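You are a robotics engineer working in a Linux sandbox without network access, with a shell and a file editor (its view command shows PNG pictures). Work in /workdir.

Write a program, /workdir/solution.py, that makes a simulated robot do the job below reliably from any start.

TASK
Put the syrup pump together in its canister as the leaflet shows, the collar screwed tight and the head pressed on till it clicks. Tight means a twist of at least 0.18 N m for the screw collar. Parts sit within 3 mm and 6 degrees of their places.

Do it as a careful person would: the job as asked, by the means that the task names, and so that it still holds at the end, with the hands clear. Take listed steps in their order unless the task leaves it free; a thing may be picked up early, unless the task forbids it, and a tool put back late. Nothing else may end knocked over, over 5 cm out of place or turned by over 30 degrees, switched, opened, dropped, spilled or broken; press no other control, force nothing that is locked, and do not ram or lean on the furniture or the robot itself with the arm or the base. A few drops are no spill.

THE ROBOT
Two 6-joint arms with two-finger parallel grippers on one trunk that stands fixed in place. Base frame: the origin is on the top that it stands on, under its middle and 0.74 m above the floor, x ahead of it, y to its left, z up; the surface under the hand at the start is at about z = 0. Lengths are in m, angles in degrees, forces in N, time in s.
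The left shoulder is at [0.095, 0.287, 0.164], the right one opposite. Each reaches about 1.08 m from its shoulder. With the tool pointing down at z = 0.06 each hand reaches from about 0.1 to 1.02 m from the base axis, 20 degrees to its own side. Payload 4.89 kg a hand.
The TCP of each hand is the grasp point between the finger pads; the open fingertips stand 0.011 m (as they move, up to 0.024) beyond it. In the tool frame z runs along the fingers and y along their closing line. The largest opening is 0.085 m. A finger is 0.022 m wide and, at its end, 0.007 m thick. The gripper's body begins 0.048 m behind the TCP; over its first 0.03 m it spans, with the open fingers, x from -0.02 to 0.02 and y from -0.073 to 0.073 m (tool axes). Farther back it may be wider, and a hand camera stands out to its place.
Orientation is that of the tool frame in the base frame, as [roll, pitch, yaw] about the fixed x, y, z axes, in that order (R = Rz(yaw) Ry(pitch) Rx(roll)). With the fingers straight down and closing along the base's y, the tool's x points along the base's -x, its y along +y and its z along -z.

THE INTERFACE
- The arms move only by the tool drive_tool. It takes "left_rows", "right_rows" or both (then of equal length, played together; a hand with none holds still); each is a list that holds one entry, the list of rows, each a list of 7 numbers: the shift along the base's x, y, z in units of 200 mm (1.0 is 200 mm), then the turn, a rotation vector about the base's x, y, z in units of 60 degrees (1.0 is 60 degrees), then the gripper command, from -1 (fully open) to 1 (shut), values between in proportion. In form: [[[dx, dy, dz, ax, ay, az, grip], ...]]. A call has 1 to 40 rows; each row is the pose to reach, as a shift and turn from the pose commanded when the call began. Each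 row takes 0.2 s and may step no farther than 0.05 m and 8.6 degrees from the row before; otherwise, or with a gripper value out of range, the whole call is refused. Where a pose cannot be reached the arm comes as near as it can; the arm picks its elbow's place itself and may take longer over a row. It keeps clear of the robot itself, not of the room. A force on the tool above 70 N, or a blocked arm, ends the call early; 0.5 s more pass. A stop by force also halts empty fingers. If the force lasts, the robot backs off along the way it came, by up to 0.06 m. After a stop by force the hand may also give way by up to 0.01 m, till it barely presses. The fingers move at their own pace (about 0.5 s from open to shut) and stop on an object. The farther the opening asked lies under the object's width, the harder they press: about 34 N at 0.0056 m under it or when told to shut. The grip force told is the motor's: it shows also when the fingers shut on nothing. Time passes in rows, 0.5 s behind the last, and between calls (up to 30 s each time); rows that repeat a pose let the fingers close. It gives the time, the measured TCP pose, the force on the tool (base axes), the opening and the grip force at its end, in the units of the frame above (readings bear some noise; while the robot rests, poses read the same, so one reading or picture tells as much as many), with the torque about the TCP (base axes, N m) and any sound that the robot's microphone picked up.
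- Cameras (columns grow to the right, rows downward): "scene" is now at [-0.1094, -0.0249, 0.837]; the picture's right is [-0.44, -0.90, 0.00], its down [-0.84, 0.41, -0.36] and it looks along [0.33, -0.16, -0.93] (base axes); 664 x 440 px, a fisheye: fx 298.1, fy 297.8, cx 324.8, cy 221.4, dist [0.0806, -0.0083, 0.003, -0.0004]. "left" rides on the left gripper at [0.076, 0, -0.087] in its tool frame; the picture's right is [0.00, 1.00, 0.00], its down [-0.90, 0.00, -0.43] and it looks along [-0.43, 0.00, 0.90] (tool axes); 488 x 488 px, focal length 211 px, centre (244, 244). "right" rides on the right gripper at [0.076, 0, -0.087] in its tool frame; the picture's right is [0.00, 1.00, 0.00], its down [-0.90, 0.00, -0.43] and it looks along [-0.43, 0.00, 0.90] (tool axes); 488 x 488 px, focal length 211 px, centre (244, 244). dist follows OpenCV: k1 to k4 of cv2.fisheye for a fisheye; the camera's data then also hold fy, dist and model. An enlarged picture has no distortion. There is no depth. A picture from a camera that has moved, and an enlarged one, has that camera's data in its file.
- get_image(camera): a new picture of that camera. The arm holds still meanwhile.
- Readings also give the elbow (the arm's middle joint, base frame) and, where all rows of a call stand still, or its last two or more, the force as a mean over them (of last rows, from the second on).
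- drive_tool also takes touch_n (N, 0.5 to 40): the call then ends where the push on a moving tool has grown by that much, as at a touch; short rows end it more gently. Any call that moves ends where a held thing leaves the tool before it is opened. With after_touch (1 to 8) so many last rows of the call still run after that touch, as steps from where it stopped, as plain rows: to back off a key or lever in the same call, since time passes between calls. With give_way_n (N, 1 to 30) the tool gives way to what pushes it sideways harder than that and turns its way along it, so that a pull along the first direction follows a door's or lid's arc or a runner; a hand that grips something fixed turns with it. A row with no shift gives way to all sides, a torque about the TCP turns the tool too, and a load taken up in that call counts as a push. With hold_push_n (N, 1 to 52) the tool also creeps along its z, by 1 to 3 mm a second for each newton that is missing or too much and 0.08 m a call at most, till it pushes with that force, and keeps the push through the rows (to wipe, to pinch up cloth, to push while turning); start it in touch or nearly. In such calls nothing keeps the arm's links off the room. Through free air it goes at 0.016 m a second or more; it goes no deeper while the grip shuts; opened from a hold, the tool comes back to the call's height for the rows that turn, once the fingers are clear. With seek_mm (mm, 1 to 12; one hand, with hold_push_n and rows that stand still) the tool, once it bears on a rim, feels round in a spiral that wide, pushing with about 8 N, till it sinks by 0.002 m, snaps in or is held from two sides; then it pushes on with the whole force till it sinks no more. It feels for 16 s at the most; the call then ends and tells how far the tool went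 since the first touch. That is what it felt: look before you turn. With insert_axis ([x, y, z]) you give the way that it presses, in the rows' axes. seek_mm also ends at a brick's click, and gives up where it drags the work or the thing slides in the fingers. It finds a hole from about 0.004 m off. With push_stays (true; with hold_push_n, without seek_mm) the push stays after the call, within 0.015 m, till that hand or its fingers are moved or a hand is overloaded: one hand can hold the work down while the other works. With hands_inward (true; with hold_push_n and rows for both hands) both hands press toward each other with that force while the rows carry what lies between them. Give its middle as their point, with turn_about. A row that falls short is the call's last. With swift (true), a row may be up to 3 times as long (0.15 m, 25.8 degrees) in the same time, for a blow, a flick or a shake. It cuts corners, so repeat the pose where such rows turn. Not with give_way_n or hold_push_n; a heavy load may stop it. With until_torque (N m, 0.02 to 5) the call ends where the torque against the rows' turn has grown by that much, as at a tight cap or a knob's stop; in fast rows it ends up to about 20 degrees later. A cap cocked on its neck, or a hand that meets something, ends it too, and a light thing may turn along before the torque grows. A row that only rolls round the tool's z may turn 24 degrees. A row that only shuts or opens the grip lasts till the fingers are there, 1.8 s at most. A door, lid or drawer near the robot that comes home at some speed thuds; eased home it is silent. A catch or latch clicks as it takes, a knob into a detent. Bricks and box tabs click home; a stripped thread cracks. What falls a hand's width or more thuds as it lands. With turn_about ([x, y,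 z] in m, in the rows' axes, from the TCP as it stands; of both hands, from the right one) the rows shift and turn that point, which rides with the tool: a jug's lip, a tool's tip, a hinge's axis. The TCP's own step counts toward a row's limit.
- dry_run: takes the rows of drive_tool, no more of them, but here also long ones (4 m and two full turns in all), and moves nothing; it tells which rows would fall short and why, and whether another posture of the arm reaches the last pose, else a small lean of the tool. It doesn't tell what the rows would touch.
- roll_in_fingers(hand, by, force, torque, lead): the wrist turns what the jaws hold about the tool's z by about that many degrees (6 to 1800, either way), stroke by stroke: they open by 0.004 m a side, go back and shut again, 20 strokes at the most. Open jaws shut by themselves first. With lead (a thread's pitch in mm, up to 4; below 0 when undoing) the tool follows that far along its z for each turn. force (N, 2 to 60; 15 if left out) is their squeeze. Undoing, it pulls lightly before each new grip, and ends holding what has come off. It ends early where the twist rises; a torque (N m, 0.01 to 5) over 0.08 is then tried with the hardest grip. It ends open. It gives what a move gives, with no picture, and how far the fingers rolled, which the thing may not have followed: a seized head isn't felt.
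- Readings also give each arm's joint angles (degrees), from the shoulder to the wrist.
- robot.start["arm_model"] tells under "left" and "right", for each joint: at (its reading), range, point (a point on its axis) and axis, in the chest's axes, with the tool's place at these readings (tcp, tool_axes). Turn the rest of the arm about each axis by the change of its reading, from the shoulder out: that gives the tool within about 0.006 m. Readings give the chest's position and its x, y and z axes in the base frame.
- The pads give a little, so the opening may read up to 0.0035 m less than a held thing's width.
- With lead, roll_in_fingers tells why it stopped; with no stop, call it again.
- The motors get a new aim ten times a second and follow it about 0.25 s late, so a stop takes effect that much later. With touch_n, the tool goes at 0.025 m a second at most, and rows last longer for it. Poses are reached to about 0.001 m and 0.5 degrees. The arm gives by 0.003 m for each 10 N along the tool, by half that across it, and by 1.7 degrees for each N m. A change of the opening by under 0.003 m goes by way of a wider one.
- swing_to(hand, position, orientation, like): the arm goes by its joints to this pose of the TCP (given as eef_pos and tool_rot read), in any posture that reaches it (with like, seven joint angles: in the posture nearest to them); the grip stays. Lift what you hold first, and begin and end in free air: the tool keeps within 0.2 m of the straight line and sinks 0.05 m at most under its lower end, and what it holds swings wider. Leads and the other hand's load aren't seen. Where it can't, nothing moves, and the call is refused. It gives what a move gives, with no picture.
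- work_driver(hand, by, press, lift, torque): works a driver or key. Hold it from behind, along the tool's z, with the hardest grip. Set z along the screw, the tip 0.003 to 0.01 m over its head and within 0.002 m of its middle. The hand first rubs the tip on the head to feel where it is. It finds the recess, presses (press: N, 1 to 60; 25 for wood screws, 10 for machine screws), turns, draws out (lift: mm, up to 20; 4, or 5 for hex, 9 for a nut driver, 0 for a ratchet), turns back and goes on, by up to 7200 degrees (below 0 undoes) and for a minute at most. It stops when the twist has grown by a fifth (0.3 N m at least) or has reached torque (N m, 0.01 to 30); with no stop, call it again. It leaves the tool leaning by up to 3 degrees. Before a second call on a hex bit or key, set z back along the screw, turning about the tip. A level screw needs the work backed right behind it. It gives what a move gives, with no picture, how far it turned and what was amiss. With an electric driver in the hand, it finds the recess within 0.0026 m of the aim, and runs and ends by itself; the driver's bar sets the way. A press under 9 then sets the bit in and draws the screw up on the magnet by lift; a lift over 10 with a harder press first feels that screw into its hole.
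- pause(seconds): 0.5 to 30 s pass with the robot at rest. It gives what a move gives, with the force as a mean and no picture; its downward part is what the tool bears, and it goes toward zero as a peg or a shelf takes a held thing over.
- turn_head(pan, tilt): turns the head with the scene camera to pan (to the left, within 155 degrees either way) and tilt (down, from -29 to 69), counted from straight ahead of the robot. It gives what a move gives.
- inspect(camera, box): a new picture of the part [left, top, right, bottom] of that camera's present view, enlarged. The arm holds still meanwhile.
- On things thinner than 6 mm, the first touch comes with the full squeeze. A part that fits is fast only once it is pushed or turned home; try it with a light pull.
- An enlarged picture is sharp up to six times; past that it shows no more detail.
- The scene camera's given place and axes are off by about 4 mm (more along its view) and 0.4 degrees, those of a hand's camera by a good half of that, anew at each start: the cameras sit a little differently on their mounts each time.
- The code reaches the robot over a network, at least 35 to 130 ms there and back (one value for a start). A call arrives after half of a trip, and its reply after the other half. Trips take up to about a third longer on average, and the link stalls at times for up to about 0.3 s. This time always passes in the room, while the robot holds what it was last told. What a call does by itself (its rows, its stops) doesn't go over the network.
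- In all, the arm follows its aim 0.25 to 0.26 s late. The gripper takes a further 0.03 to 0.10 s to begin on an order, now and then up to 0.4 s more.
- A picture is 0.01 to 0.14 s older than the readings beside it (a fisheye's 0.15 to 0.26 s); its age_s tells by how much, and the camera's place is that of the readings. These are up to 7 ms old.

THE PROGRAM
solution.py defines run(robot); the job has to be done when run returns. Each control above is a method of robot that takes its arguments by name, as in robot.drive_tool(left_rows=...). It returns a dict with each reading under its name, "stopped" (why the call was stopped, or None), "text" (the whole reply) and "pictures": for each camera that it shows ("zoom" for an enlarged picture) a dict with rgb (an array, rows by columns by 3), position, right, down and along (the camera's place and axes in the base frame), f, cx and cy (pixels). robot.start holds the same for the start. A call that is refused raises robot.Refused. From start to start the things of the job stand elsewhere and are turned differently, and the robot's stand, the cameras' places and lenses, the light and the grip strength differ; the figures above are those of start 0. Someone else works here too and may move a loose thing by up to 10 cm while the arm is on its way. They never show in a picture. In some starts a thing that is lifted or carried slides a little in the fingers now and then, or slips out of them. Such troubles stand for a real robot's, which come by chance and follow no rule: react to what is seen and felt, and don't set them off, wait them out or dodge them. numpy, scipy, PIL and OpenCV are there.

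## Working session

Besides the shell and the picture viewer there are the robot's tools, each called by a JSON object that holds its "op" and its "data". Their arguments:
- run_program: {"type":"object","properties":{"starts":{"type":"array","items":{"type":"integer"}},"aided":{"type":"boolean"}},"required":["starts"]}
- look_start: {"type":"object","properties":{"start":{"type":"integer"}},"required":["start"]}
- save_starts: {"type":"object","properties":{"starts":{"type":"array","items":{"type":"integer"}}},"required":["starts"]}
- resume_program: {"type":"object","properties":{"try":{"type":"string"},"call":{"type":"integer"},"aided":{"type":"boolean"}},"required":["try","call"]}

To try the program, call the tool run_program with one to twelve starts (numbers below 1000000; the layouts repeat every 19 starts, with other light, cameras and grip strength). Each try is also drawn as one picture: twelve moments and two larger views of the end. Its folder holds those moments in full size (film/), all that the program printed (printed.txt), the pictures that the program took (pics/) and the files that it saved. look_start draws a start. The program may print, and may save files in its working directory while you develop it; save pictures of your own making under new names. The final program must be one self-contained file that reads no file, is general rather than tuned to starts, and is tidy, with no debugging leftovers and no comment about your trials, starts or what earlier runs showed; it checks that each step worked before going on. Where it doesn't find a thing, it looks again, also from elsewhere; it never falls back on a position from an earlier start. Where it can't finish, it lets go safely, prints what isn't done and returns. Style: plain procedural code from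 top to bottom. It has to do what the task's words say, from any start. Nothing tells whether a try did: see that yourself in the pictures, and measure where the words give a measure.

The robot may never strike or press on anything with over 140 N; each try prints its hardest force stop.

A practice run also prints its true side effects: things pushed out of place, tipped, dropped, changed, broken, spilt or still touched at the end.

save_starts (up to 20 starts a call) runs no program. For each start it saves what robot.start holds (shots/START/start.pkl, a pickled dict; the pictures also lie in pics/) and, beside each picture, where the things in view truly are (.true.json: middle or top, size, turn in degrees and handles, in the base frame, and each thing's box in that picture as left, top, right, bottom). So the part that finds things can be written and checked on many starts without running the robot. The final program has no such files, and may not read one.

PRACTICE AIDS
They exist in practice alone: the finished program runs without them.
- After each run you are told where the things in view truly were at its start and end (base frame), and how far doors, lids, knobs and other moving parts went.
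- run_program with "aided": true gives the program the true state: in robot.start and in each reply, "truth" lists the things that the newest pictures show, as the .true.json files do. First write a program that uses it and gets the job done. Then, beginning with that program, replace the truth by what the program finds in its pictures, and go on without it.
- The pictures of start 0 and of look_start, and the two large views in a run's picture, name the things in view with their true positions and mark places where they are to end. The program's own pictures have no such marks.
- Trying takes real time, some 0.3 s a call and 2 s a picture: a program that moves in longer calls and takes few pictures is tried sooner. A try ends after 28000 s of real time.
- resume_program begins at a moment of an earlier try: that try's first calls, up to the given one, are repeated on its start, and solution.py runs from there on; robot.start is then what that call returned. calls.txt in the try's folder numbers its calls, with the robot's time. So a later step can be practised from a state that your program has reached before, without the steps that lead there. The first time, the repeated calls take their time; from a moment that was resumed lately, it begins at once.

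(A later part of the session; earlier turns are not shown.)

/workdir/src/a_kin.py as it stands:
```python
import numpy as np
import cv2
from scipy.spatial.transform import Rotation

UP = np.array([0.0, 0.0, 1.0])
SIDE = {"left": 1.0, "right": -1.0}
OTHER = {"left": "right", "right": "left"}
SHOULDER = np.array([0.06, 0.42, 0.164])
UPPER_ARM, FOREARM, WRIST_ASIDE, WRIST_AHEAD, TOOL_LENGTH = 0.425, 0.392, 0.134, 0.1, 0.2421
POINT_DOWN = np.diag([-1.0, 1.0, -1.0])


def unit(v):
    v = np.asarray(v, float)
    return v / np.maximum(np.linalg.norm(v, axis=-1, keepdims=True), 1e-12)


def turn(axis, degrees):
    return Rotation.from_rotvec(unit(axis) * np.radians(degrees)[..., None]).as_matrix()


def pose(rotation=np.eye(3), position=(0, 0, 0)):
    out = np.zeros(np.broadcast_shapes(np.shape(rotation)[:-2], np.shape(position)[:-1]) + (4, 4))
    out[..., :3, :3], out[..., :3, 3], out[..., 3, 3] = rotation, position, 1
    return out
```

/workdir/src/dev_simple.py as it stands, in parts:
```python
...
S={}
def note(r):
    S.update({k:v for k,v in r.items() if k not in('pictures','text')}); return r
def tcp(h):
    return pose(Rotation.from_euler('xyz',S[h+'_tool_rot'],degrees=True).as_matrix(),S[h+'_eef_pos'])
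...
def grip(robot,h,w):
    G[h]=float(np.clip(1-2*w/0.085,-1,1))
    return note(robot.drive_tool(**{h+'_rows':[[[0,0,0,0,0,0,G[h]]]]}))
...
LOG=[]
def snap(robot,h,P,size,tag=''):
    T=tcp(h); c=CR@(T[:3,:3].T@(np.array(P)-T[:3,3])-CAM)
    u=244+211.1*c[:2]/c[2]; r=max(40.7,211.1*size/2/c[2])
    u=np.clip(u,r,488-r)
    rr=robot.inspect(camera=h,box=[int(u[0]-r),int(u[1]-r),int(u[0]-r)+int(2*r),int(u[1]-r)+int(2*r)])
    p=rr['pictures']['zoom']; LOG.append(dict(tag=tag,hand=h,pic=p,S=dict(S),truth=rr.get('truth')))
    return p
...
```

View /workdir/pics/m.png

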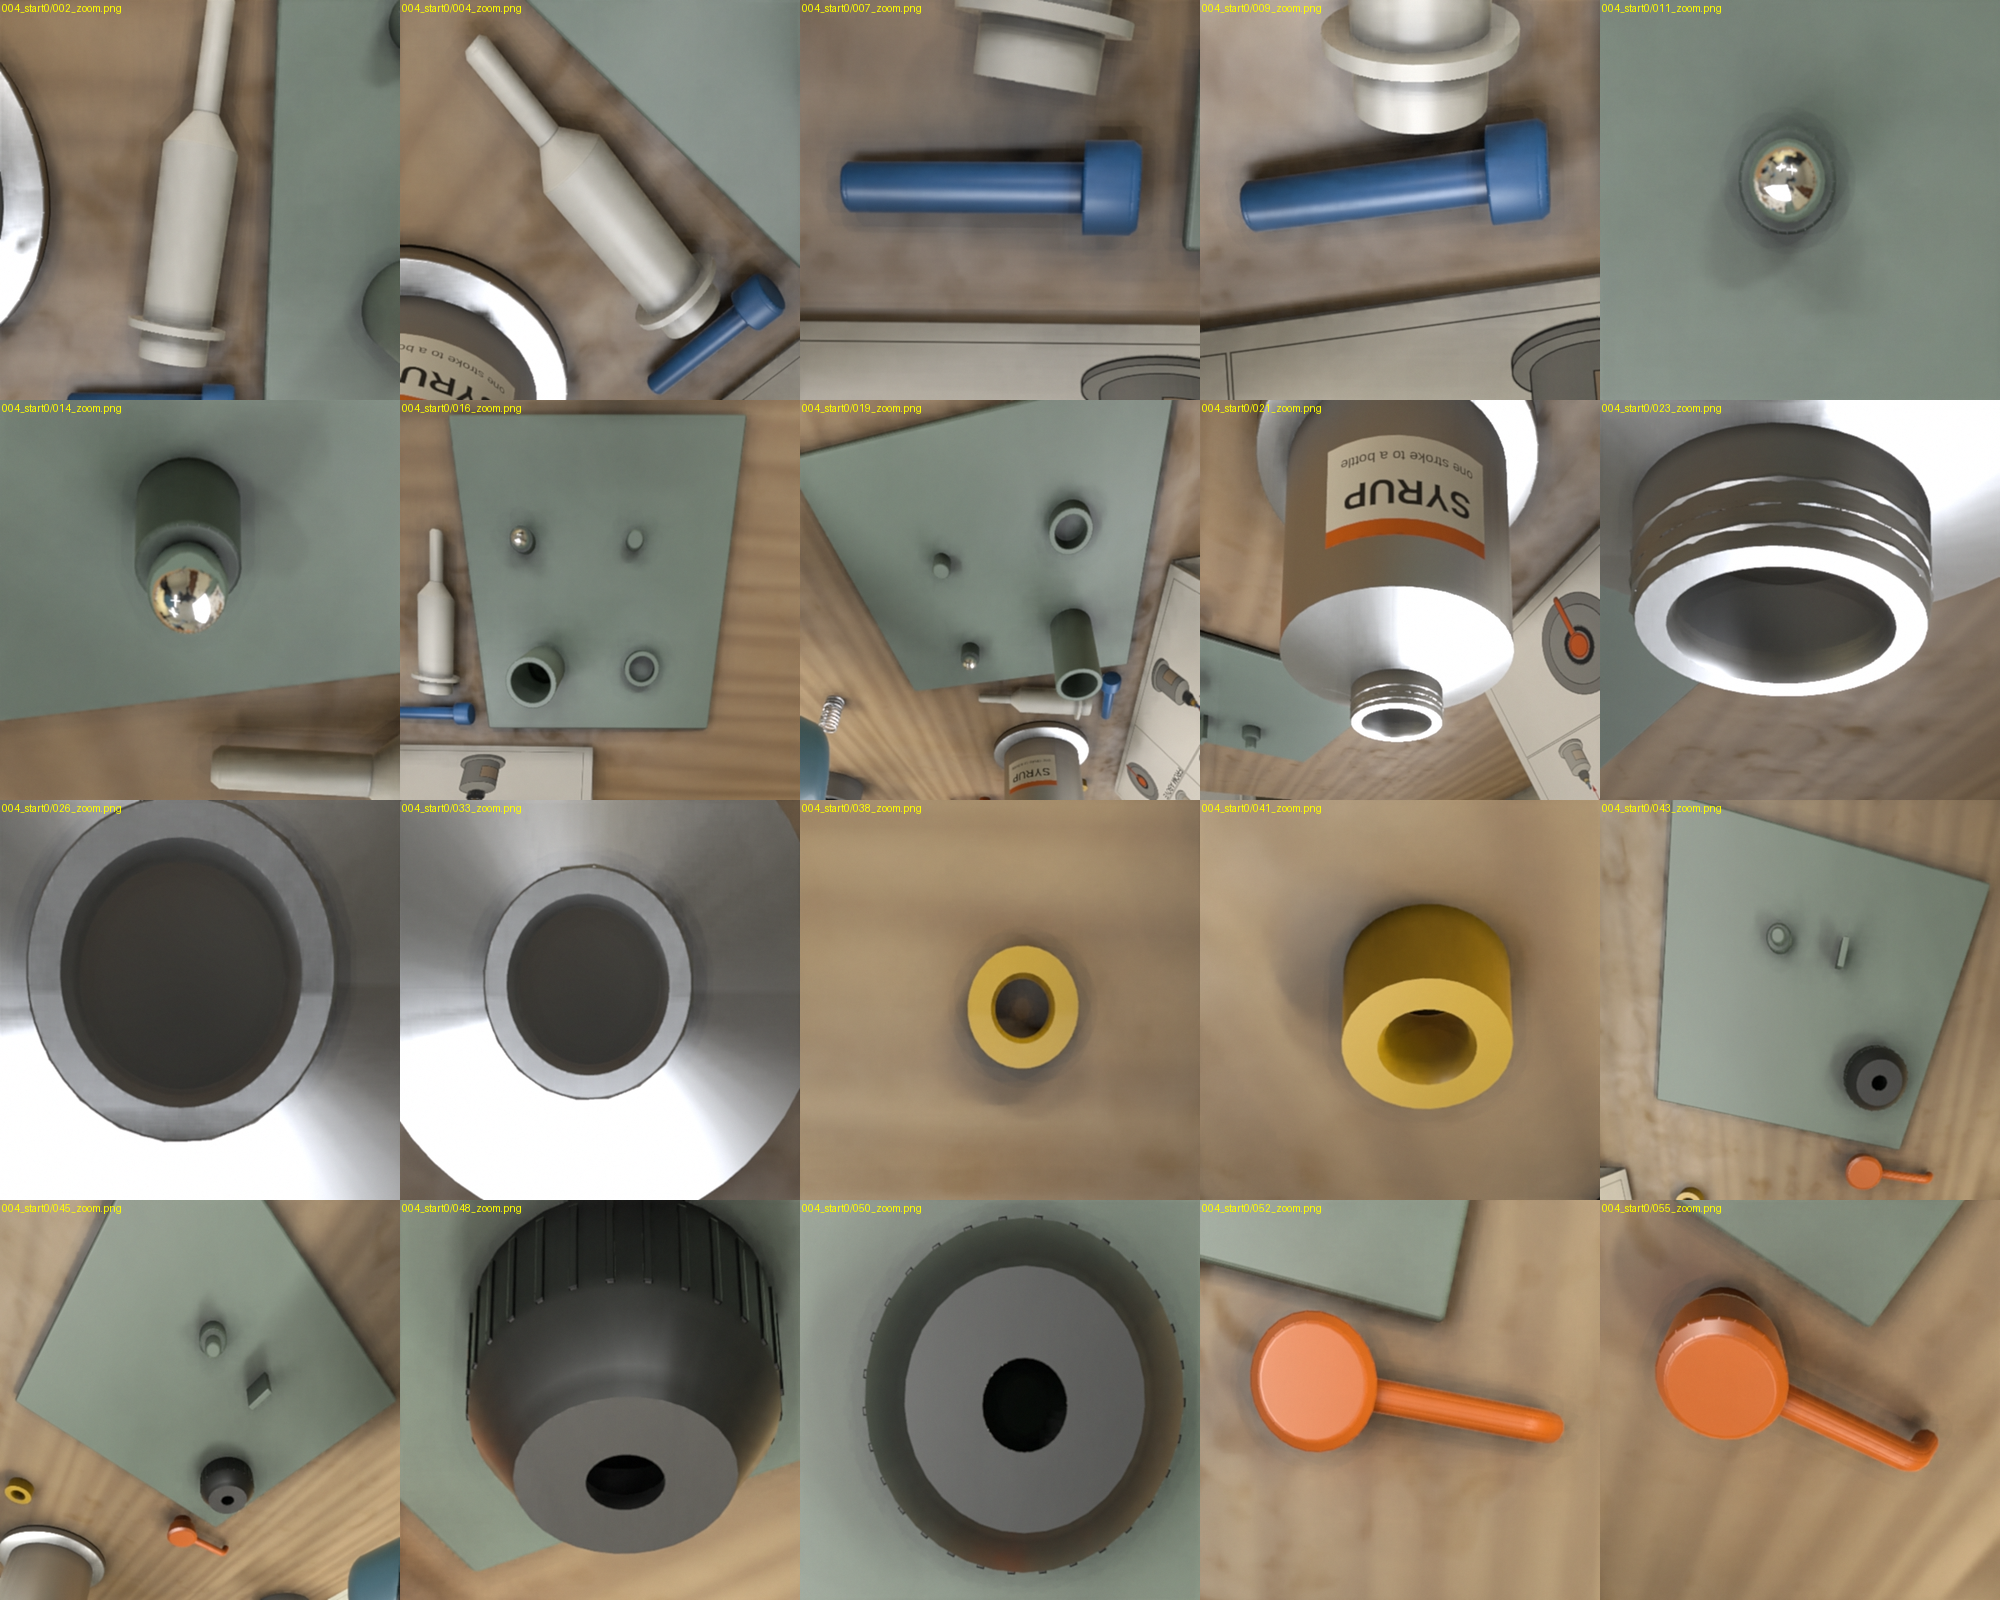

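```bash
cd /workdir; cat > src/b_solid.py <<'EOF'


def apply(place, points):
    return np.asarray(points) @ np.swapaxes(place[..., :3, :3], -1, -2) + place[..., None, :3, 3] if place.ndim > 2 else np.asarray(points) @ place[:3, :3].T + place[:3, 3]


def lathe(*rows):
    """Rods along z from rows of (from, to, first radius, last radius, bore radius) in mm."""
    return np.array([[0, 0, a, 0, 0, b, r0, r1, bore] for a, b, r0, r1, bore in rows]) / 1000


def placed_rods(place, rods):
    return np.hstack([apply(place, rods[:, :3]), apply(place, rods[:, 3:6]), rods[:, 6:]])


def across(axis):
    """Two unit vectors square to the axis and to each other."""
    first = unit(np.cross(axis, UP if abs(axis[2]) < 0.9 else [1.0, 0, 0]))
    return first, np.cross(axis, first)


def rods_hide(points, eye, rods, grow=0.0):
    """Which points have a rod between them and the eye."""
    span = rods[:, 3:6] - rods[:, :3]
    length, axis = np.linalg.norm(span, axis=1), unit(span)
    start, way = points[:, None] - rods[:, :3], (eye - points)[:, None]
    h0, dh = (start * axis).sum(-1), (way * axis).sum(-1) + 1e-12
    ends = np.stack([(-grow - h0) / dh, (length + grow - h0) / dh])
    near, far = np.maximum(ends.min(0), 0), np.minimum(ends.max(0), 1)
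    p, dp = start - h0[..., None] * axis, way - dh[..., None] * axis
    slope = (rods[:, 7] - rods[:, 6]) / length
    r, dr = rods[:, 6] + grow + slope * h0, slope * dh
    closest = -((p * dp).sum(-1) - r * dr) / ((dp * dp).sum(-1) - dr * dr + 1e-15)
    s = np.stack([near, far, np.clip(closest, near, far)])
    off = np.linalg.norm(p + s[..., None] * dp, axis=-1)
    return ((near < far) & (off < r + s * dr).any(0) & (off > rods[:, 8] - grow).any(0)).any(1)


def rod_outline(rods, eye, spacing):
    """Points and tangents of the rims and side lines of rods that show from the eye."""
    points, tangents = [], []
    for rod in rods:
        a, b, (r0, r1, bore) = rod[:3], rod[3:6], rod[6:]
        length, axis = np.linalg.norm(b - a), unit(b - a)
        u, v = across(axis)
        for centre, radius in ((a, r0), (b, r1), (a, bore), (b, bore)):
            angles = np.linspace(0, 2 * np.pi, int(2 * np.pi * radius / spacing), endpoint=False)[:, None]
            points.append(centre + radius * (np.cos(angles) * u + np.sin(angles) * v))
            tangents.append(np.cos(angles) * v - np.sin(angles) * u)
        height = (eye - a) @ axis
        aside = eye - a - height * axis
        cosine = (r0 + (r1 - r0) * height / length) / (np.linalg.norm(aside) + 1e-9)
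        for sign in (-1, 1) if abs(cosine) < 1 else ():
            out = cosine * unit(aside) + sign * np.sqrt(1 - cosine ** 2) * np.cross(axis, unit(aside))
            line = b + r1 * out - a - r0 * out
            count = int(np.linalg.norm(np.cross(line, unit(eye - a))) / spacing + 0.5)
            points.append(a + r0 * out + (np.arange(count)[:, None] + 0.5) / max(count, 1) * line)
            tangents.append(np.tile(unit(line), (count, 1)))
    points, tangents = np.vstack(points), np.vstack(tangents)
    _, first = np.unique(np.round(points, 6), axis=0, return_index=True)
    shown = first[~rods_hide(points[first], eye, rods, -5e-5)]
    return points[shown], tangents[shown]


def project(view, points):
    local = (np.asarray(points) - view["eye"][:3, 3]) @ view["eye"][:3, :3]
    return view["centre"] + view["f"] * local[..., :2] / np.maximum(local[..., 2:], 1e-6)


def sample(image, pixels):
    flat = np.clip(pixels, -9999, 9999).reshape(len(pixels), -1, 2).astype(np.float32)
    out = cv2.remap(image, flat, None, cv2.INTER_LINEAR, borderMode=cv2.BORDER_REPLICATE)
    return out.reshape(pixels.shape[:-1] + image.shape[2:])


def in_view(view, points, border=3):
    pixels = project(view, points)
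    return ((pixels > border) & (pixels < np.array(view["rgb"].shape[1::-1]) - 1 - border)).all(-1)


def find_edges(view, points, normals, reach):
    """How far along each normal the picture's edge lies, and how strong it is."""
    pixel = np.linalg.norm(points.mean(0) - view["eye"][:3, 3]) / view["f"]
    reach = max(reach, 2.5 * pixel)
    offsets = np.linspace(-1.5 * reach, 1.5 * reach, 31)
    blur = max(0.7, 0.08 * reach / pixel)
    image = cv2.GaussianBlur(view["rgb"], (0, 0), blur)
    colours = sample(image, project(view, points[:, None] + offsets[:, None] * normals[:, None]))
    slope = np.linalg.norm(colours[:, 4:] - colours[:, :-4], axis=-1)
    offsets = offsets[2:-2]
    peaks = (slope[:, 1:-1] >= slope[:, :-2]) & (slope[:, 1:-1] > slope[:, 2:])
    worth = peaks * np.sqrt(slope[:, 1:-1]) * np.exp(-0.5 * (offsets[1:-1] / reach) ** 2)
    rows, best = np.arange(len(points)), worth.argmax(1) + 1
    before, top, after = slope[rows, best - 1], slope[rows, best], slope[rows, best + 1]
    between = np.clip(0.5 * (before - after) / (before - 2 * top + after - 1e-9), -0.5, 0.5)
    return offsets[best] + between * (offsets[1] - offsets[0]), top * peaks.any(1)
EOF
cat > tools/shapefit.py <<'EOF'
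import pickle,sys
exec(open('/workdir/src/a_kin.py').read()); exec(open('/workdir/src/b_solid.py').read())
np.set_printoptions(precision=2,suppress=True,linewidth=200)
def mkview(e):
    p=e['pic']; R=np.stack([p['right'],p['down'],p['along']],1); R=Rotation.from_matrix(R).as_matrix()
    return dict(given=pose(R,p['position']),eye=pose(R,p['position']),f=p['f'],centre=np.array([p['cx'],p['cy']])-0.5,rgb=p['rgb'].astype(np.float32),cam=e['hand'],tag=e['tag'])
def step(x): return pose(Rotation.from_rotvec(x[3:]).as_matrix(),x[:3])
def draw(view,rods,z=1):
    im=view['rgb'].astype(np.uint8).copy()
    P,_=rod_outline(rods,view['eye'][:3,3],5*np.linalg.norm(rods[0,:3]-view['eye'][:3,3])/view['f'])
    for u in project(view,P):
        if 0<=u[0]<im.shape[1]-1 and 0<=u[1]<im.shape[0]-1: im[int(u[1]+.5),int(u[0]+.5)]=(255,0,255)
    return im
def sheet(ims,cols,fn='/workdir/pics/m.png'):
    h=max(i.shape[0] for i in ims); w=max(i.shape[1] for i in ims)
    M=np.zeros((h*((len(ims)+cols-1)//cols),w*cols,3),np.uint8)
    for i,im in enumerate(ims): M[i//cols*h:i//cols*h+im.shape[0],i%cols*w:i%cols*w+im.shape[1]]=im
    cv2.imwrite(fn,M[...,::-1])
def bundle(objs,mounts,reaches,free_cam=True,free_shape=True,verbose=True):
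    # objs: dict(shape=fn(par)->rods, par=array(mm), T, views)
    cams=list(mounts)
    for reach in reaches:
        n=6*len(cams); 
        for o in objs: o['i']=n; n+=6+len(o['par'])
        Js=[];rs=[];ws=[];ids=[]
        for oi,o in enumerate(objs):
            rods=o['shape'](o['par'])
            for vi,v in enumerate(o['views']):
                v['eye']=v['given']@mounts[v['cam']]; eye=v['eye'][:3,3]
                T=v.get('carrier',np.eye(4))@o['T']
                px=np.linalg.norm(T[:3,3]-eye)/v['f']
                P,t=rod_outline(placed_rods(T,rods),eye,6*px)
                k=in_view(v,P,6)
                if 'hide' in v: k&=~v['hide'](P,eye)
                P,t=P[k],t[k]
                m=unit(np.cross(t,P-eye)); d,s=find_edges(v,P,m,reach)
                J=np.zeros((len(P),n)); c=6*cams.index(v['cam']); R=v['eye'][:3,:3]
                J[:,c:c+3]=-m@R; J[:,c+3:c+6]=-np.cross(P-eye,m)@R
                i=o['i']; J[:,i:i+3]=m@T[:3,:3]; J[:,i+3:i+6]=np.cross(P-T[:3,3],m)@T[:3,:3]
                L=apply(np.linalg.inv(T),P); ml=m@T[:3,:3]
                sp=rods[:,3:6]-rods[:,:3]; ln=np.linalg.norm(sp,axis=1); ax=unit(sp)
                rel=L[:,None]-rods[:,:3]; h=(rel*ax).sum(-1); rad=rel-h[...,None]*ax; rr=np.linalg.norm(rad,axis=-1); f=np.clip(h/ln,0,1)
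                e0=abs(h-f*ln)+abs(rr-(rods[:,6]*(1-f)+rods[:,7]*f)); e1=abs(h-f*ln)+abs(rr-rods[:,8])
                kk=np.minimum(e0,e1).argmin(1); ar=np.arange(len(P)); isb=e1[ar,kk]<e0[ar,kk]; f=f[ar,kk][:,None]; ru=unit(rad[ar,kk])
                for j in range(len(o['par'])):
                    p=o['par'].copy(); p[j]+=1; D=(o['shape'](p)-rods)[kk]*1000
                    dr=np.where(isb[:,None],D[:,8:9],D[:,6:7]*(1-f)+D[:,7:8]*f)
                    J[:,i+6+j]=((D[:,:3]*(1-f)+D[:,3:6]*f+dr*ru)*ml).sum(1)
                Js.append(J/px);rs.append(d/px);ws.append(np.c_[np.clip(s/25,0,1)**2,np.full(len(P),max(0.6,0.25*reach/px))]);ids+=[(oi,vi)]*len(P)
        J=np.vstack(Js);r=np.concatenate(rs);w0,sc=np.vstack(ws).T
        pr=np.zeros(n); pr[:6*len(cams)]=np.tile([1/.002]*3+[1/.004]*3,len(cams))*(1 if free_cam else 1e5)
        for o in objs: pr[o['i']:o['i']+6]=[1/.01]*3+[1/.1]*3; pr[o['i']+6:o['i']+6+len(o['par'])]=1/.002*(1 if free_shape else 1e5)
        x=np.zeros(n)
        for it in range(8):
            w=w0/sc**2/(1+((r-J@x)/sc)**2)**2 if it else w0/sc**2
            H=J.T@(J*w[:,None])+np.diag(pr**2); x=np.linalg.solve(H,J.T@(w*r))
        for k,c in enumerate(cams): mounts[c]=mounts[c]@step(x[6*k:6*k+6])
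        for o in objs: o['T']=o['T']@step(x[o['i']:o['i']+6]); o['par']=o['par']+1000*x[o['i']+6:o['i']+6+len(o['par'])]
    sd=np.sqrt(np.diag(np.linalg.inv(H))); ids=np.array(ids)
    for oi,o in enumerate(objs):
        for v in o['views']: v['eye']=v['given']@mounts[v['cam']]
        if verbose: print(o['name'],'pos',o['T'][:3,3]*1000,'axis',o['T'][:3,2]*57.3,'\n  par',o['par'],'\n  sd ',sd[o['i']+6:o['i']+6+len(o['par'])]*1000,'\n  medres',[round(float(np.median(abs(r[(ids==(oi,vi)).all(1)&(w0>.3)]))),2) for vi in range(len(o['views']))])
    if verbose:
      for k,c in enumerate(cams): print(c,mounts[c][:3,3]*1000,Rotation.from_matrix(mounts[c][:3,:3]).as_rotvec(degrees=True),'sd',sd[6*k:6*k+3]*1000)
def along(axis,p):
    u,v=across(unit(axis)); return pose(np.stack([u,v,unit(axis)],1),p)
EOF
cat > /tmp/f1.py <<'EOF'
exec(open('/workdir/tools/shapefit.py').read())
V=[mkview(e) for e in pickle.load(open('/workdir/runs/004_start0/log.pkl','rb'))]
def vs(*t): return [v for v in V if v['tag'] in t]
can=dict(name='can',shape=lambda p:lathe((0,p[0],p[1],p[1],0),(p[0],p[2],p[3],p[3],0),(p[2],p[4],p[3],p[5],0),(p[4],143,p[5],p[5],p[6])),par=np.array([12,69,110,52,126,20,15.5]),T=pose(np.eye(3),[.372,.05,0]),views=vs('can','neck'))
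ax=unit([np.cos(np.radians(-10))*1,np.sin(np.radians(-10))*0.3,0.087])
bar=dict(name='barrel',shape=lambda p:lathe((p[0],p[1],p[2],p[2],0),(p[1],p[3],p[9],p[4],0),(p[3],p[5],p[4],p[4],0),(p[5],p[6],p[7],p[7],0),(p[6],130,p[8],p[8],11.5)),par=np.array([0,45,4.5,59,14,117,120,20,14,5.]),T=along(ax,np.array([.374,.18,.015])-.065*ax),views=vs('barrel','plunger'))
ax=unit([0,-1,-.087])
pl=dict(name='pl',shape=lambda p:lathe((0,p[4],p[5],p[1],0),(p[4],p[0],p[1],p[1],0),(p[0],p[2],p[3],p[3],0)),par=np.array([14,11,76,6.,2,9]),T=along(ax,np.array([.462,.159,.009])-.038*ax),views=vs('plunger')+vs('barrel')[1:])
ring=dict(name='ring',shape=lambda p:lathe((0,p[0],p[1],p[1],p[2])),par=np.array([14,12,6.8]),T=pose(np.eye(3),[.431,-.07,0]),views=vs('ring'))
col=dict(name='collar',shape=lambda p:lathe((0,p[0],p[1],p[1],0),(p[0],33,p[1],p[2],p[3])),par=np.array([20,25,17.5,6.5]),T=pose(np.eye(3),[.247,-.198,.008]),views=vs('collar','board2'))
objs=[can,bar,pl,ring,col]; M=dict(left=np.eye(4),right=np.eye(4))
bundle(objs,M,[.006,.004,.003],False,False,False)
bundle(objs,M,[.004,.003,.003,.002,.002,.001,.001,.0005,.0005,.0003,.0003])
sheet([draw(v,placed_rods(o['T'],o['shape'](o['par']))) for o in objs for v in o['views'][:2]][:8]+[draw(col['views'][0],placed_rods(col['T'],col['shape'](col['par'])))],3)
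pickle.dump(M,open('/tmp/M0.pkl','wb'))
EOF
time python /tmp/f1.py
```

```text
can pos [371.83  49.52  -0.91] axis [ 0.03  0.1  57.3 ] 
  par [ 12.31  69.29 111.99  54.82 126.71  21.09  16.62] 
  sd  [0.24 0.07 0.05 0.03 0.04 0.01 0.01] 
  medres [0.31, 0.19, 0.51, 0.19, 0.1, 0.13]
barrel pos [309.78 189.55   9.7 ] axis [56.45 -8.78  4.43] 
  par [  0.28  38.37   4.98  57.29  14.46 114.99 118.04  20.3   14.45   5.29] 
  sd  [0.1  0.07 0.03 0.19 0.02 0.02 0.02 0.03 0.03 0.1 ] 
  medres [0.18, 0.16, 0.11, 0.13]
pl pos [459.95 196.79  10.97] axis [  0.52 -57.07  -5.06] 
  par [13.99  9.57 75.51  4.68 -0.04 10.17] 
  sd  [0.06 0.05 0.1  0.02 0.06 0.25] 
  medres [0.18, 0.21, 0.63]
ring pos [432.05 -70.48  -0.14] axis [ 0.31  0.18 57.3 ] 
  par [14.14 13.15  7.62] 
  sd  [0.05 0.02 0.02] 
  medres [0.13, 0.13]
collar pos [ 247.89 -198.17    8.41] axis [ 0.08  0.27 57.3 ] 
  par [17.53 27.48 19.15  6.76] 
  sd  [0.1  0.05 0.03 0.02] 
  medres [0.36, 0.35, 0.24, 0.17]
left [2.92 0.55 4.81] [-0.18  0.08 -0.25] sd [0.04 0.06 0.07]
right [-4.56  0.91 -0.83] [ 0.26 -0.01  0.17] sd [0.24 0.27 0.4 ]
real	0m1.861s
user	0m3.010s
sys	0m0.145s
```

View /workdir/pics/m.png

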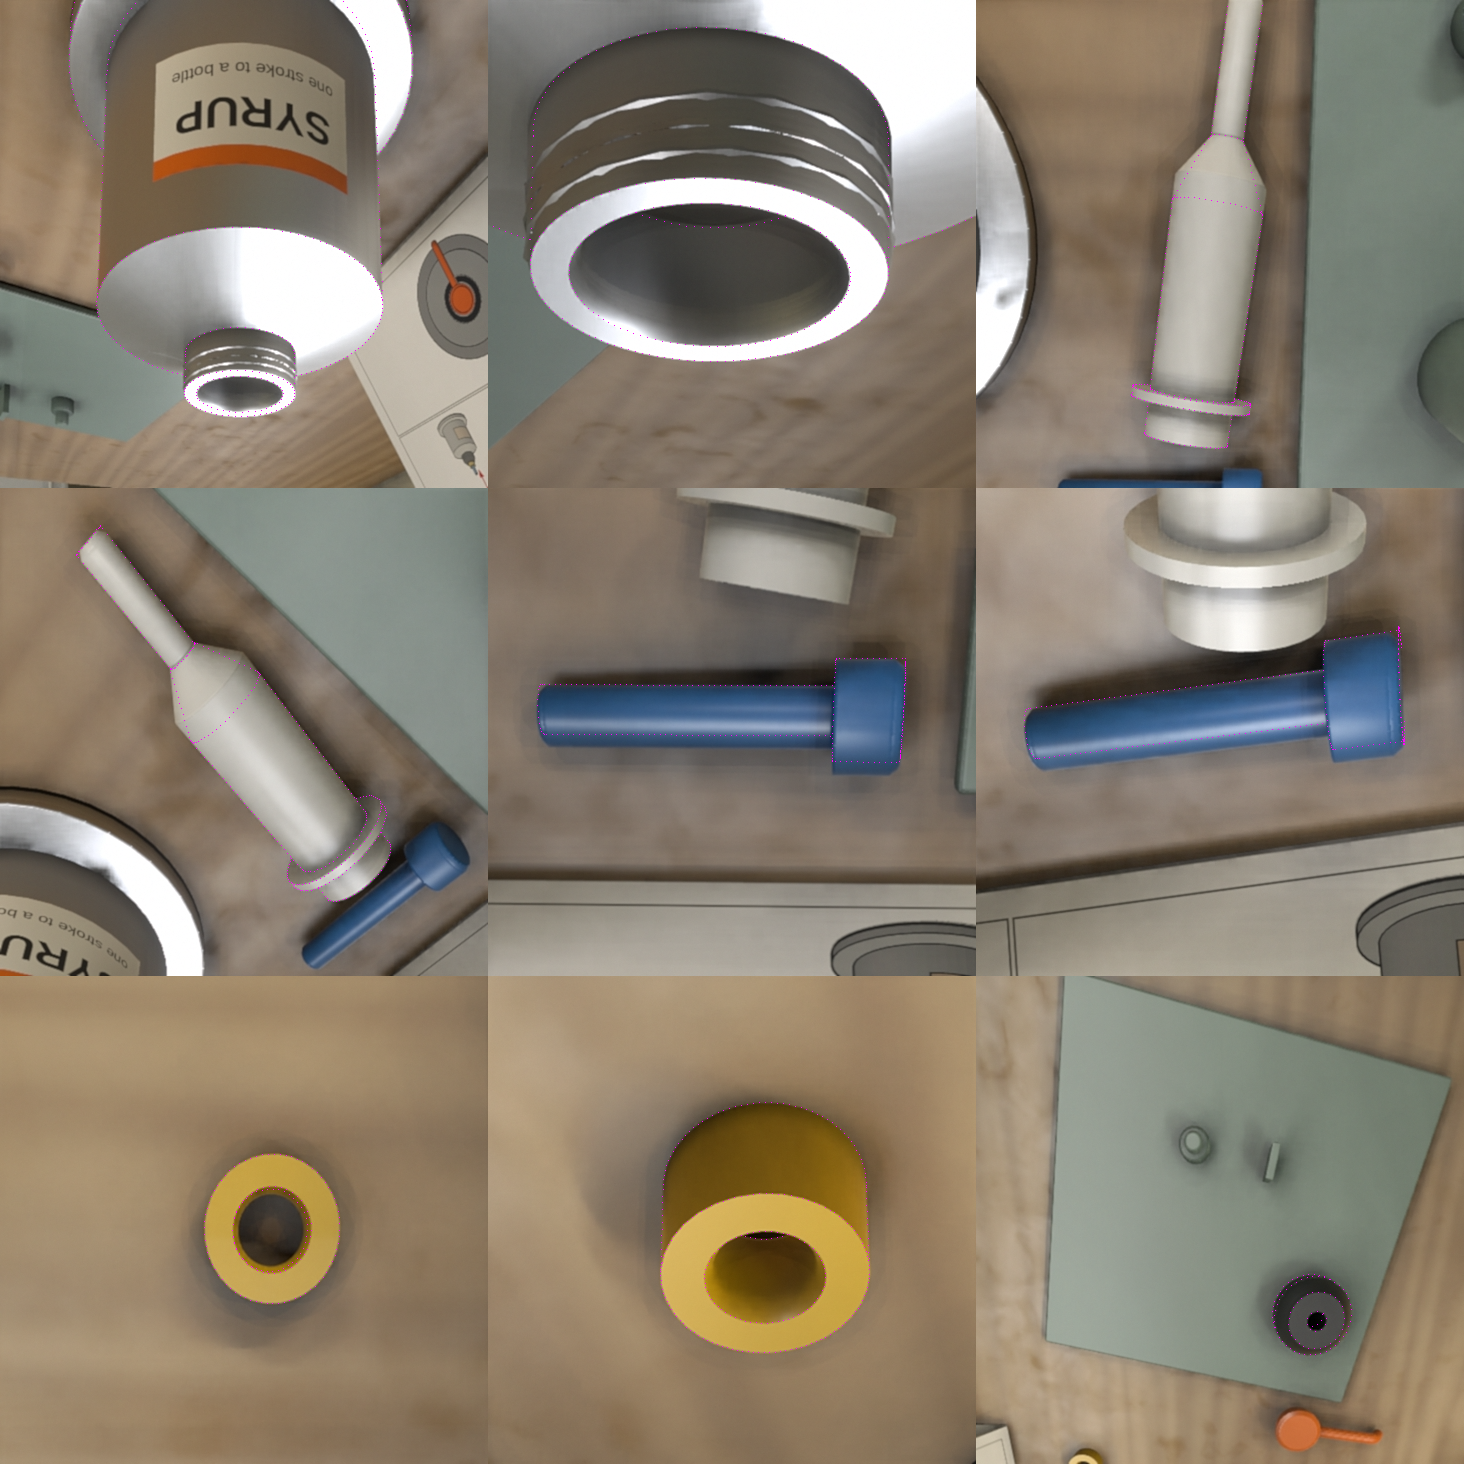

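```bash
cd /workdir; mkdir -p old; cp src/a_kin.py src/b_solid.py src/dev_simple.py old/; sed -i 's#/workdir/src/a_kin.py#/workdir/src/a_base.py#' tools/shapefit.py; rm src/a_kin.py src/dev_simple.py
cat > src/a_base.py <<'EOF'
"""Puts the syrup pump together in its canister: barrel, ball, spring, plunger, collar, ring, head."""

from functools import lru_cache
from types import SimpleNamespace

import cv2
import numpy as np
from scipy.spatial.distance import cdist
from scipy.spatial.transform import Rotation

UP = np.array([0.0, 0.0, 1.0])
SIDE = {"left": 1.0, "right": -1.0}
OTHER = {"left": "right", "right": "left"}
POINT_DOWN = np.diag([-1.0, 1.0, -1.0])


# ---------------------------------------------------------------- poses (4 x 4 matrices)

def unit(v):
    v = np.asarray(v, float)
    return v / np.maximum(np.linalg.norm(v, axis=-1, keepdims=True), 1e-12)


def turn(axis, degrees):
    return Rotation.from_rotvec(unit(axis) * np.radians(degrees)[..., None]).as_matrix()


def pose(rotation=np.eye(3), position=(0, 0, 0)):
    out = np.zeros(np.broadcast_shapes(np.shape(rotation)[:-2], np.shape(position)[:-1]) + (4, 4))
    out[..., :3, :3], out[..., :3, 3], out[..., 3, 3] = rotation, position, 1
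    return out


def shifted(place, shift):
    return pose(position=shift) @ place


def apply(place, points):
    return np.asarray(points) @ place[:3, :3].T + place[:3, 3]


def rotation_between(a, b):
    """The rotation vector, in degrees about the base axes, that turns pose a into pose b."""
    return Rotation.from_matrix(b[..., :3, :3] @ np.swapaxes(a[..., :3, :3], -1, -2)).as_rotvec(degrees=True)


def angle_between(a, b):
    return np.degrees(np.arccos(np.clip((unit(a) * unit(b)).sum(-1), -1, 1)))


def across(axis):
    """Two unit vectors square to the axis and to each other."""
    first = unit(np.cross(axis, UP if abs(axis[2]) < 0.9 else [1.0, 0, 0]))
    return first, np.cross(axis, first)
EOF
python - <<'EOF'
s=open('/workdir/src/b_solid.py').read()
i=s.index('def lathe'); s='\n\n# ---------------------------------------------------------------- solids\n# A rod is a row (end, end, radius, radius, bore); a box is the rows (middle, three axes, half sizes).\n\n'+s[i:]
i=s.index('def across'); j=s.index('def rods_hide')
s=s[:i]+'''def box(middle, half, rotation=np.eye(3)):
    return np.vstack([middle, rotation.T, half])[None]


def placed_boxes(place, boxes):
    return np.concatenate([apply(place, boxes[:, :1]), boxes[:, 1:4] @ place[:3, :3].T, boxes[:, 4:]], axis=1)


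def rod_distance(points, rods):
    span = rods[:, 3:6] - rods[:, :3]
    length, axis = np.linalg.norm(span, axis=1), unit(span)
    height = points @ axis.T - (rods[:, :3] * axis).sum(1)
    off = np.sqrt(np.maximum(cdist(points, rods[:, :3], "sqeuclidean") - height ** 2, 0))
    widening = rods[:, 7] - rods[:, 6]
    share = np.clip((height * length + (off - rods[:, 6]) * widening) / (length ** 2 + widening ** 2), 0, 1)
    to_wall = np.hypot(height - share * length, off - rods[:, 6] - share * widening)
    to_end = np.maximum(-height, height - length)
    within = off < rods[:, 6] + np.clip(height / length, 0, 1) * widening
    return np.where(within, np.maximum(to_end, -to_wall), to_wall).min(1, initial=1.0)


def box_distance(points, boxes):
    out = np.ones(len(points))
    for one in boxes:
        over = np.abs((points - one[0]) @ one[1:4].T) - one[4]
        out = np.minimum(out, np.linalg.norm(np.maximum(over, 0), axis=1) + np.minimum(over.max(1), 0))
    return out


def boxes_hide(points, eye, boxes, grow=0.0):
    """Which points have a box between them and the eye."""
    hidden = np.zeros(len(points), bool)
    for one in boxes:
        start, way = (points - one[0]) @ one[1:4].T, (eye - points) @ one[1:4].T + 1e-12
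        ends = np.stack([(-one[4] - grow - start) / way, (one[4] + grow - start) / way])
        hidden |= np.maximum(ends.min(0).max(1), 0) < np.minimum(ends.max(0).min(1), 1)
    return hidden


'''+s[j:]
i=s.index('def project')
open('/workdir/src/e_see.py','w').write('\n\n'+s[i:])
open('/workdir/src/b_solid.py','w').write(s[:i].rstrip()+'\n')
EOF
sed -i "s#exec(open('/workdir/src/b_solid.py').read())#exec(open('/workdir/src/b_solid.py').read()); exec(open('/workdir/old/b_solid.py').read().split('def project')[0][:0]+'def project'+open('/workdir/old/b_solid.py').read().split('def project')[1])#" tools/shapefit.py
cat > src/d_arm.py <<'EOF'


# ---------------------------------------------------------------- the robot's body

SHOULDER = np.array([0.06, 0.42, 0.164])
UPPER_ARM, FOREARM, WRIST_ASIDE, WRIST_AHEAD, TOOL_LENGTH = 0.425, 0.392, 0.134, 0.1, 0.2421
JOINT_LOW = np.array([-100, -80, 10, -60, 16, -171])
JOINT_HIGH = np.array([100, 100, 161, 265, 164, 171])
MAST = np.array([[-0.1, 0, 0, -0.1, 0, 0.95, 0.07, 0.07, 0], [-0.02, 0, 0, -0.02, 0, 0.05, 0.07, 0.07, 0]])


def mirrored(hand, poses):
    """The right arm is the left one's mirror image."""
    flip = np.diag([1, SIDE[hand], 1, 1])
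    return flip @ poses @ flip


def arm_chain(hand, joints):
    """Tool poses, and the links as rows of spheres (x, y, z, radius), for rows of six joint angles."""
    joints = np.atleast_2d(joints)
    swing = turn(UP, -joints[:, 0])
    inward = -swing[:, :, 1]
    shoulder = np.tile(SHOULDER, (len(joints), 1))
    elbow = shoulder + UPPER_ARM * (swing @ turn([0, 1, 0], joints[:, 1]))[:, :, 2]
    wrist = elbow + FOREARM * (swing @ turn([0, 1, 0], joints[:, 1] + joints[:, 2]))[:, :, 2]
    pitch = swing @ turn([0, 1, 0], joints[:, 1] + joints[:, 2] - joints[:, 3])
    corner = wrist + WRIST_ASIDE * inward
    centre = corner + WRIST_AHEAD * pitch[:, :, 0]
    rotation = pitch @ turn([1, 0, 0], joints[:, 4] - 90) @ turn(UP, joints[:, 5]) @ POINT_DOWN
    links = [(shoulder - 0.11 * UP, shoulder + 0.02 * UP, 0.068, 4),
             (shoulder + 0.05 * inward, shoulder + 0.16 * inward, 0.066, 4),
             (shoulder + 0.138 * inward, elbow + 0.138 * inward, 0.054, 12),
             (elbow + 0.16 * inward, elbow, 0.064, 5),
             (elbow + 0.007 * inward, wrist + 0.007 * inward, 0.042, 12),
             (wrist - 0.015 * inward, corner, 0.044, 5),
             (corner - 0.015 * pitch[:, :, 0], centre + 0.01 * pitch[:, :, 0], 0.044, 5),
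             (centre - 0.02 * rotation[:, :, 2], centre + 0.08 * rotation[:, :, 2], 0.044, 4)]
    spheres = [np.insert(np.linspace(a, b, count, axis=1) * [1, SIDE[hand], 1], 3, radius, axis=2)
               for a, b, radius, count in links]
    return mirrored(hand, pose(rotation, centre + TOOL_LENGTH * rotation[:, :, 2])), spheres


def joints_for(hand, poses):
    """Joint angles that reach tool poses with the elbow up; NaN where there are none."""
    poses = mirrored(hand, np.reshape(poses, (-1, 4, 4)))
    centre = poses[:, :3, 3] - TOOL_LENGTH * poses[:, :3, 2] - SHOULDER
    aside = WRIST_ASIDE / np.hypot(centre[:, 0], centre[:, 1])
    heading = np.degrees(np.arctan2(centre[:, 1], centre[:, 0]) + np.arcsin(np.minimum(aside, 1)))
    back = turn(UP, -heading)
    centre, rotation = (back @ centre[..., None])[..., 0], back @ poses[:, :3, :3] @ POINT_DOWN
    pitch = np.arctan2(rotation[:, 0, 2], rotation[:, 2, 2])
    lean = -np.arcsin(np.clip(rotation[:, 1, 2], -1, 1))
    roll = np.arctan2(rotation[:, 1, 0], rotation[:, 1, 1])
    out, high = centre[:, 0] - WRIST_AHEAD * np.cos(pitch), centre[:, 2] + WRIST_AHEAD * np.sin(pitch)
    bend = np.arccos(np.clip((out ** 2 + high ** 2 - UPPER_ARM ** 2 - FOREARM ** 2) / (2 * UPPER_ARM * FOREARM), -1, 1))
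    lift = np.arctan2(out, high) - np.arctan2(FOREARM * np.sin(bend), UPPER_ARM + FOREARM * np.cos(bend))
    joints = np.column_stack([-heading, np.degrees([lift, bend, lift + bend - pitch, lean + np.pi / 2, roll]).T])
    joints[(aside > 0.93) | (joints < JOINT_LOW).any(1) | (joints > JOINT_HIGH).any(1)] = np.nan
    return joints


def fingertip(opening):
    """How far the fingertips stand beyond the TCP; they swing forward as they shut."""
    return np.sqrt(0.0575 ** 2 - (opening / 2 - 0.0057) ** 2) - 0.033


def finger_links(opening):
    """Each link of the fingers as (end, end, half width, half thickness) in the tool frame."""
    y, z = opening / 2, fingertip(opening)
    knuckle = (0.056 + 0.08 * opening, -0.063 - 0.28 * opening)
    links = [((y + 0.0037, z - 0.0037), (y + 0.0037, z - 0.036), 0.011, 0.0037),
             ((y + 0.0055, z - 0.022), (y + 0.0085, z - 0.042), 0.008, 0.005),
             ((y + 0.0075, z - 0.0445), (y + 0.0255, z - 0.051), 0.014, 0.0065),
             ((y + 0.0255, z - 0.051), knuckle, 0.014, 0.0065),
             (knuckle, (0.03, -0.0835), 0.014, 0.007),
             ((y + 0.0075, z - 0.0445), (0.0132, -0.0775), 0.0195, 0.0065)]
    return [(np.array([0, side * a[0], a[1]]), np.array([0, side * b[0], b[1]]), wide, thick)
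            for side in (-1, 1) for a, b, wide, thick in links]


@lru_cache(maxsize=None)
def hand_spheres(opening):
    spheres = [[0, 0, -0.13, 0.042], [0, 0.008, -0.105, 0.04], [0, -0.008, -0.105, 0.04],
               [0.085, 0, -0.105, 0.034], [0.055, 0, -0.125, 0.022]]
    for a, b, wide, thick in finger_links(opening):
        for x in np.linspace(0.7 * thick - wide, wide - 0.7 * thick, int(1.2 * wide / thick) + 1):
            spheres += [[x, *point[1:], thick] for point in np.linspace(a, b, int(np.linalg.norm(b - a) / 0.008) + 2)]
    return np.array(spheres)


def hand_boxes(opening):
    boxes = [box([0, 0, -0.1], [0.03, 0.04, 0.04]), box([0.085, 0, -0.115], [0.02, 0.025, 0.012])]
    for a, b, wide, thick in finger_links(opening):
        axes = np.column_stack([[1, 0, 0], np.cross(unit(b - a), [1, 0, 0]), unit(b - a)])
        boxes.append(box((a + b) / 2, [wide, thick, np.linalg.norm(b - a) / 2 + thick], axes))
    return np.vstack(boxes)


def carried_spheres(poses, spheres):
    centres = spheres[:, :3] @ np.swapaxes(poses[:, :3, :3], 1, 2) + poses[:, None, :3, 3]
    return np.concatenate([centres, np.broadcast_to(spheres[:, 3:], centres.shape[:2] + (1,))], axis=2)


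def sphere_gap(a, b):
    return (cdist(a[:, :3], b[:, :3]) - a[:, 3:] - b[:, 3]).min()
EOF
cat src/a_base.py src/b_solid.py src/d_arm.py > /tmp/t.py; cat >> /tmp/t.py <<'EOF'
q=np.random.default_rng(0).uniform(JOINT_LOW,JOINT_HIGH,(2000,6))
for h in SIDE:
    T,_=arm_chain(h,q); q2=joints_for(h,T); ok=~np.isnan(q2[:,0]); print(ok.mean(),(abs(q2-q).max(1)<1e-4)[ok].mean(), abs(arm_chain(h,q2[ok])[0]-T[ok]).max())
print(arm_chain('left',[29.3, 3.9, 93.0, 97.0, 90.3, 29.5])[0], len(hand_spheres(0.03)))
EOF
python /tmp/t.py
cat src/a_base.py src/b_solid.py src/d_arm.py old/dev_simple.py > solution.py; cat >> solution.py <<'EOF'
def full(robot,h,tag):
    rr=robot.get_image(camera=h); LOG.append(dict(tag=tag,hand=h,pic=rr['pictures'][h],S=dict(S))); print(rr.keys())
def run(robot):
    note(robot.start)
    np.set_printoptions(precision=2,suppress=True)
    L=pose(turn([1,0,0],-60)@POINT_DOWN,[0.35,0.1,0.33])
    line(robot,'right',pose(POINT_DOWN,[0.4,-0.3,0.35]))
    line(robot,'left',L)
    def err(T): A=tcp('left'); print(S['time'],(A[:3,3]-T[:3,3])*1000,rotation_between(T,A),S['left_force'],S['left_ft_torque'])
    err(L)
    for i in range(3): note(robot.pause(seconds=0.5)); err(L)
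    for i in range(2): line(robot,'left',L); err(L)
    for d in (0.0003,0.001,0.003,0.01):
        L=shifted(L,[d,0,0]); line(robot,'left',L); err(L)
    Rr=pose(turn([1,0,0],60)@turn(UP,90)@POINT_DOWN,[0.36,-0.05,0.36])
    line(robot,'right',Rr)
    for yaw in (90,0):
        L=pose(turn(UP,-yaw)@POINT_DOWN,[0.36,0.13,0.28]); line(robot,'left',L)
        for w in (0.085,0.04,0.012) if yaw else (0.012,):
            r=grip(robot,'left',w); print(w,S['left_width'],S['time'])
            snap(robot,'right',L[:3,3]+[0,0,0.06],0.24,'grip')
            if yaw: full(robot,'left','own')
    full(robot,'right','arm')
    line(robot,'right',pose(POINT_DOWN,[0.4,-0.45,0.35]))
    line(robot,'left',pose(turn([0,1,0],20)@turn(UP,-120)@POINT_DOWN,[0.3,0.1,0.3])); full(robot,'left','mast')
    note(robot.turn_head(pan=0,tilt=62)); full(robot,'scene','scene')
    pickle.dump(LOG,open('log.pkl','wb'))
EOF
```

```text
0.71 0.9471830985915493 1.5543122344752192e-15
0.71 0.9471830985915493 1.5543122344752192e-15
[[[-0.99998552 -0.00350277  0.00408442  0.4472021 ]
  [-0.00348762  0.99998703  0.003712    0.05050838]
  [-0.00409736  0.0036977  -0.99998477  0.2990004 ]
  [ 0.          0.          0.          1.        ]]] 237
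```

{"op": "run_program", "data": {"starts": [0], "aided": true}}

```text
start 0: the program ran to its end; ended at 36 s after 31 calls; force stops 0; side effects: none; picture: runs/005_start0/film.png
truly, at the start (base frame, m): syrup canister middle [0.372, 0.05, 0.072], turned -165.0 degrees; pump barrel middle [0.374, 0.18, 0.015], turned 80.0 degrees; steel spring middle [0.131, 0.205, 0.021], turned 9.0 degrees; pump plunger middle [0.462, 0.159, 0.009], turned -178.0 degrees; portion ring middle [0.431, -0.07, 0.007], turned 164.0 degrees; screw collar middle [0.247, -0.198, 0.025], turned 158.0 degrees; pump head middle [0.223, -0.104, 0.015], turned -99.0 degrees; leaflet middle [0.592, 0.103, 0.133], turned -91.0 degrees; parts board middle [0.308, -0.259, 0.017], turned -102.0 degrees; parts board middle [0.358, 0.32, 0.042], turned -90.0 degrees
truly, at the end (base frame, m): syrup canister middle [0.372, 0.05, 0.072], turned -165.0 degrees; pump barrel middle [0.374, 0.18, 0.015], turned 80.0 degrees; valve ball middle [0.318, 0.26, 0.027], turned -90.0 degrees; steel spring middle [0.131, 0.205, 0.021], turned 9.0 degrees; pump plunger middle [0.462, 0.159, 0.009], turned -178.0 degrees; portion ring middle [0.431, -0.07, 0.007], turned 164.0 degrees; screw collar middle [0.247, -0.198, 0.025], turned 158.0 degrees; pump head middle [0.223, -0.104, 0.015], turned -99.0 degrees; leaflet middle [0.592, 0.103, 0.133], turned -91.0 degrees; parts board middle [0.358, 0.32, 0.042], turned -90.0 degrees; parts board middle [0.308, -0.259, 0.017], turned -102.0 degrees
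4.5 [ 0.7 -0.3  0.3] [0.1 0.  0.1] [0.1, -0.8, 0.5] [0.02, 0.0, -0.02]
5.5 [ 0.7 -0.3  0.2] [-0.1  0.1  0. ] [0.7, -0.4, 0.3] [0.0, -0.03, 0.01]
6.6 [ 0.7 -0.3  0.2] [-0.1  0.1  0. ] [-0.5, -0.2, 0.1] [0.01, 0.0, 0.01]
7.6 [ 0.7 -0.3  0.2] [-0.1  0.1  0. ] [-0.4, 0.4, 0.2] [0.02, 0.0, 0.02]
8.4 [-0.3  0.2 -0.1] [-0.1  0.1  0. ] [0.2, 0.6, 0.3] [0.04, 0.02, 0.02]
9.1 [-0.2  0.2  0. ] [ 0.3 -0.1  0. ] [0.1, 1.1, 0.1] [-0.02, 0.01, -0.05]
9.9 [ 0.3 -0.2  0.2] [-0.1  0.1  0. ] [-0.3, -0.2, 0.2] [0.0, 0.02, -0.02]
10.6 [-0.7 -0.1  0.3] [-0.1  0.1  0. ] [0.3, 0.3, 1.0] [-0.02, -0.02, 0.01]
11.4 [-0.1  0.9 -0.2] [ 0.4 -0.2  0. ] [1.3, -0.4, -0.8] [0.01, -0.03, 0.03]
12.1 [-0.7 -0.4 -1.1] [-0.1  0.1  0. ] [-0.5, 0.0, -0.4] [-0.02, 0.02, 0.01]
0.085 0.0854 20.2
dict_keys(['stopped', 'text', 'taken', 'truth', 'pictures'])
0.04 0.0398 21.4
dict_keys(['stopped', 'text', 'taken', 'truth', 'pictures'])
0.012 0.0121 22.5
dict_keys(['stopped', 'text', 'taken', 'truth', 'pictures'])
0.012 0.0121 26.5
dict_keys(['stopped', 'text', 'taken', 'truth', 'pictures'])
dict_keys(['stopped', 'text', 'taken', 'truth', 'pictures'])
dict_keys(['stopped', 'text', 'taken', 'truth', 'pictures'])
```

```bash
cd /workdir; cat > /tmp/f2.py <<'EOF'
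exec(open('/workdir/tools/shapefit.py').read()); exec(open('/workdir/src/d_arm.py').read())
L=pickle.load(open('/workdir/runs/005_start0/log.pkl','rb')); M=pickle.load(open('/tmp/M0.pkl','rb'))
ims=[]
for e in L[:-1]:
    v=mkview(e); v['eye']=v['given']@M[v['cam']]; S=e['S']
    T=pose(Rotation.from_euler('xyz',S['left_tool_rot'],degrees=True).as_matrix(),S['left_eef_pos'])
    im=v['rgb'].astype(np.uint8).copy()
    yy,xx=np.mgrid[:488,:488]; P=apply(v['eye'],np.stack([(xx-v['centre'][0])/v['f'],(yy-v['centre'][1])/v['f'],0*xx+1],-1).reshape(-1,3))
    B=hand_boxes(S['left_width'])
    if v['cam']=='left': B=np.delete(B,1,0)
    m=boxes_hide(P,v['eye'][:3,3],placed_boxes(T,B)).reshape(488,488).astype(np.uint8)
    cv2.drawContours(im,cv2.findContours(m,cv2.RETR_LIST,cv2.CHAIN_APPROX_NONE)[0],-1,(255,0,255),1)
    if v['cam']=='right':
        sp=np.vstack([carried_spheres(T[None],hand_spheres(S['left_width']))[0]]+[x[0] for x in arm_chain('left',np.delete(S['left_joint angles'],2))[1]])
        d=unit(P-v['eye'][:3,3]); c=sp[:,:3]-v['eye'][:3,3]; m=np.zeros(len(d),bool)
        for cc,r in zip(c,sp[:,3]): m|=((cc@cc-(d@cc)**2)<r*r)&(d@cc>0)
        cv2.drawContours(im,cv2.findContours(m.reshape(488,488).astype(np.uint8),cv2.RETR_LIST,cv2.CHAIN_APPROX_NONE)[0],-1,(0,255,0),1)
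    if e['tag']=='mast':
        m=rods_hide(P,v['eye'][:3,3],MAST); cv2.drawContours(im,cv2.findContours(m.reshape(488,488).astype(np.uint8),cv2.RETR_LIST,cv2.CHAIN_APPROX_NONE)[0],-1,(0,255,0),1)
    ims.append(im)
sheet(ims,3)
EOF
python /tmp/f2.py
```

```text
(no output)
```

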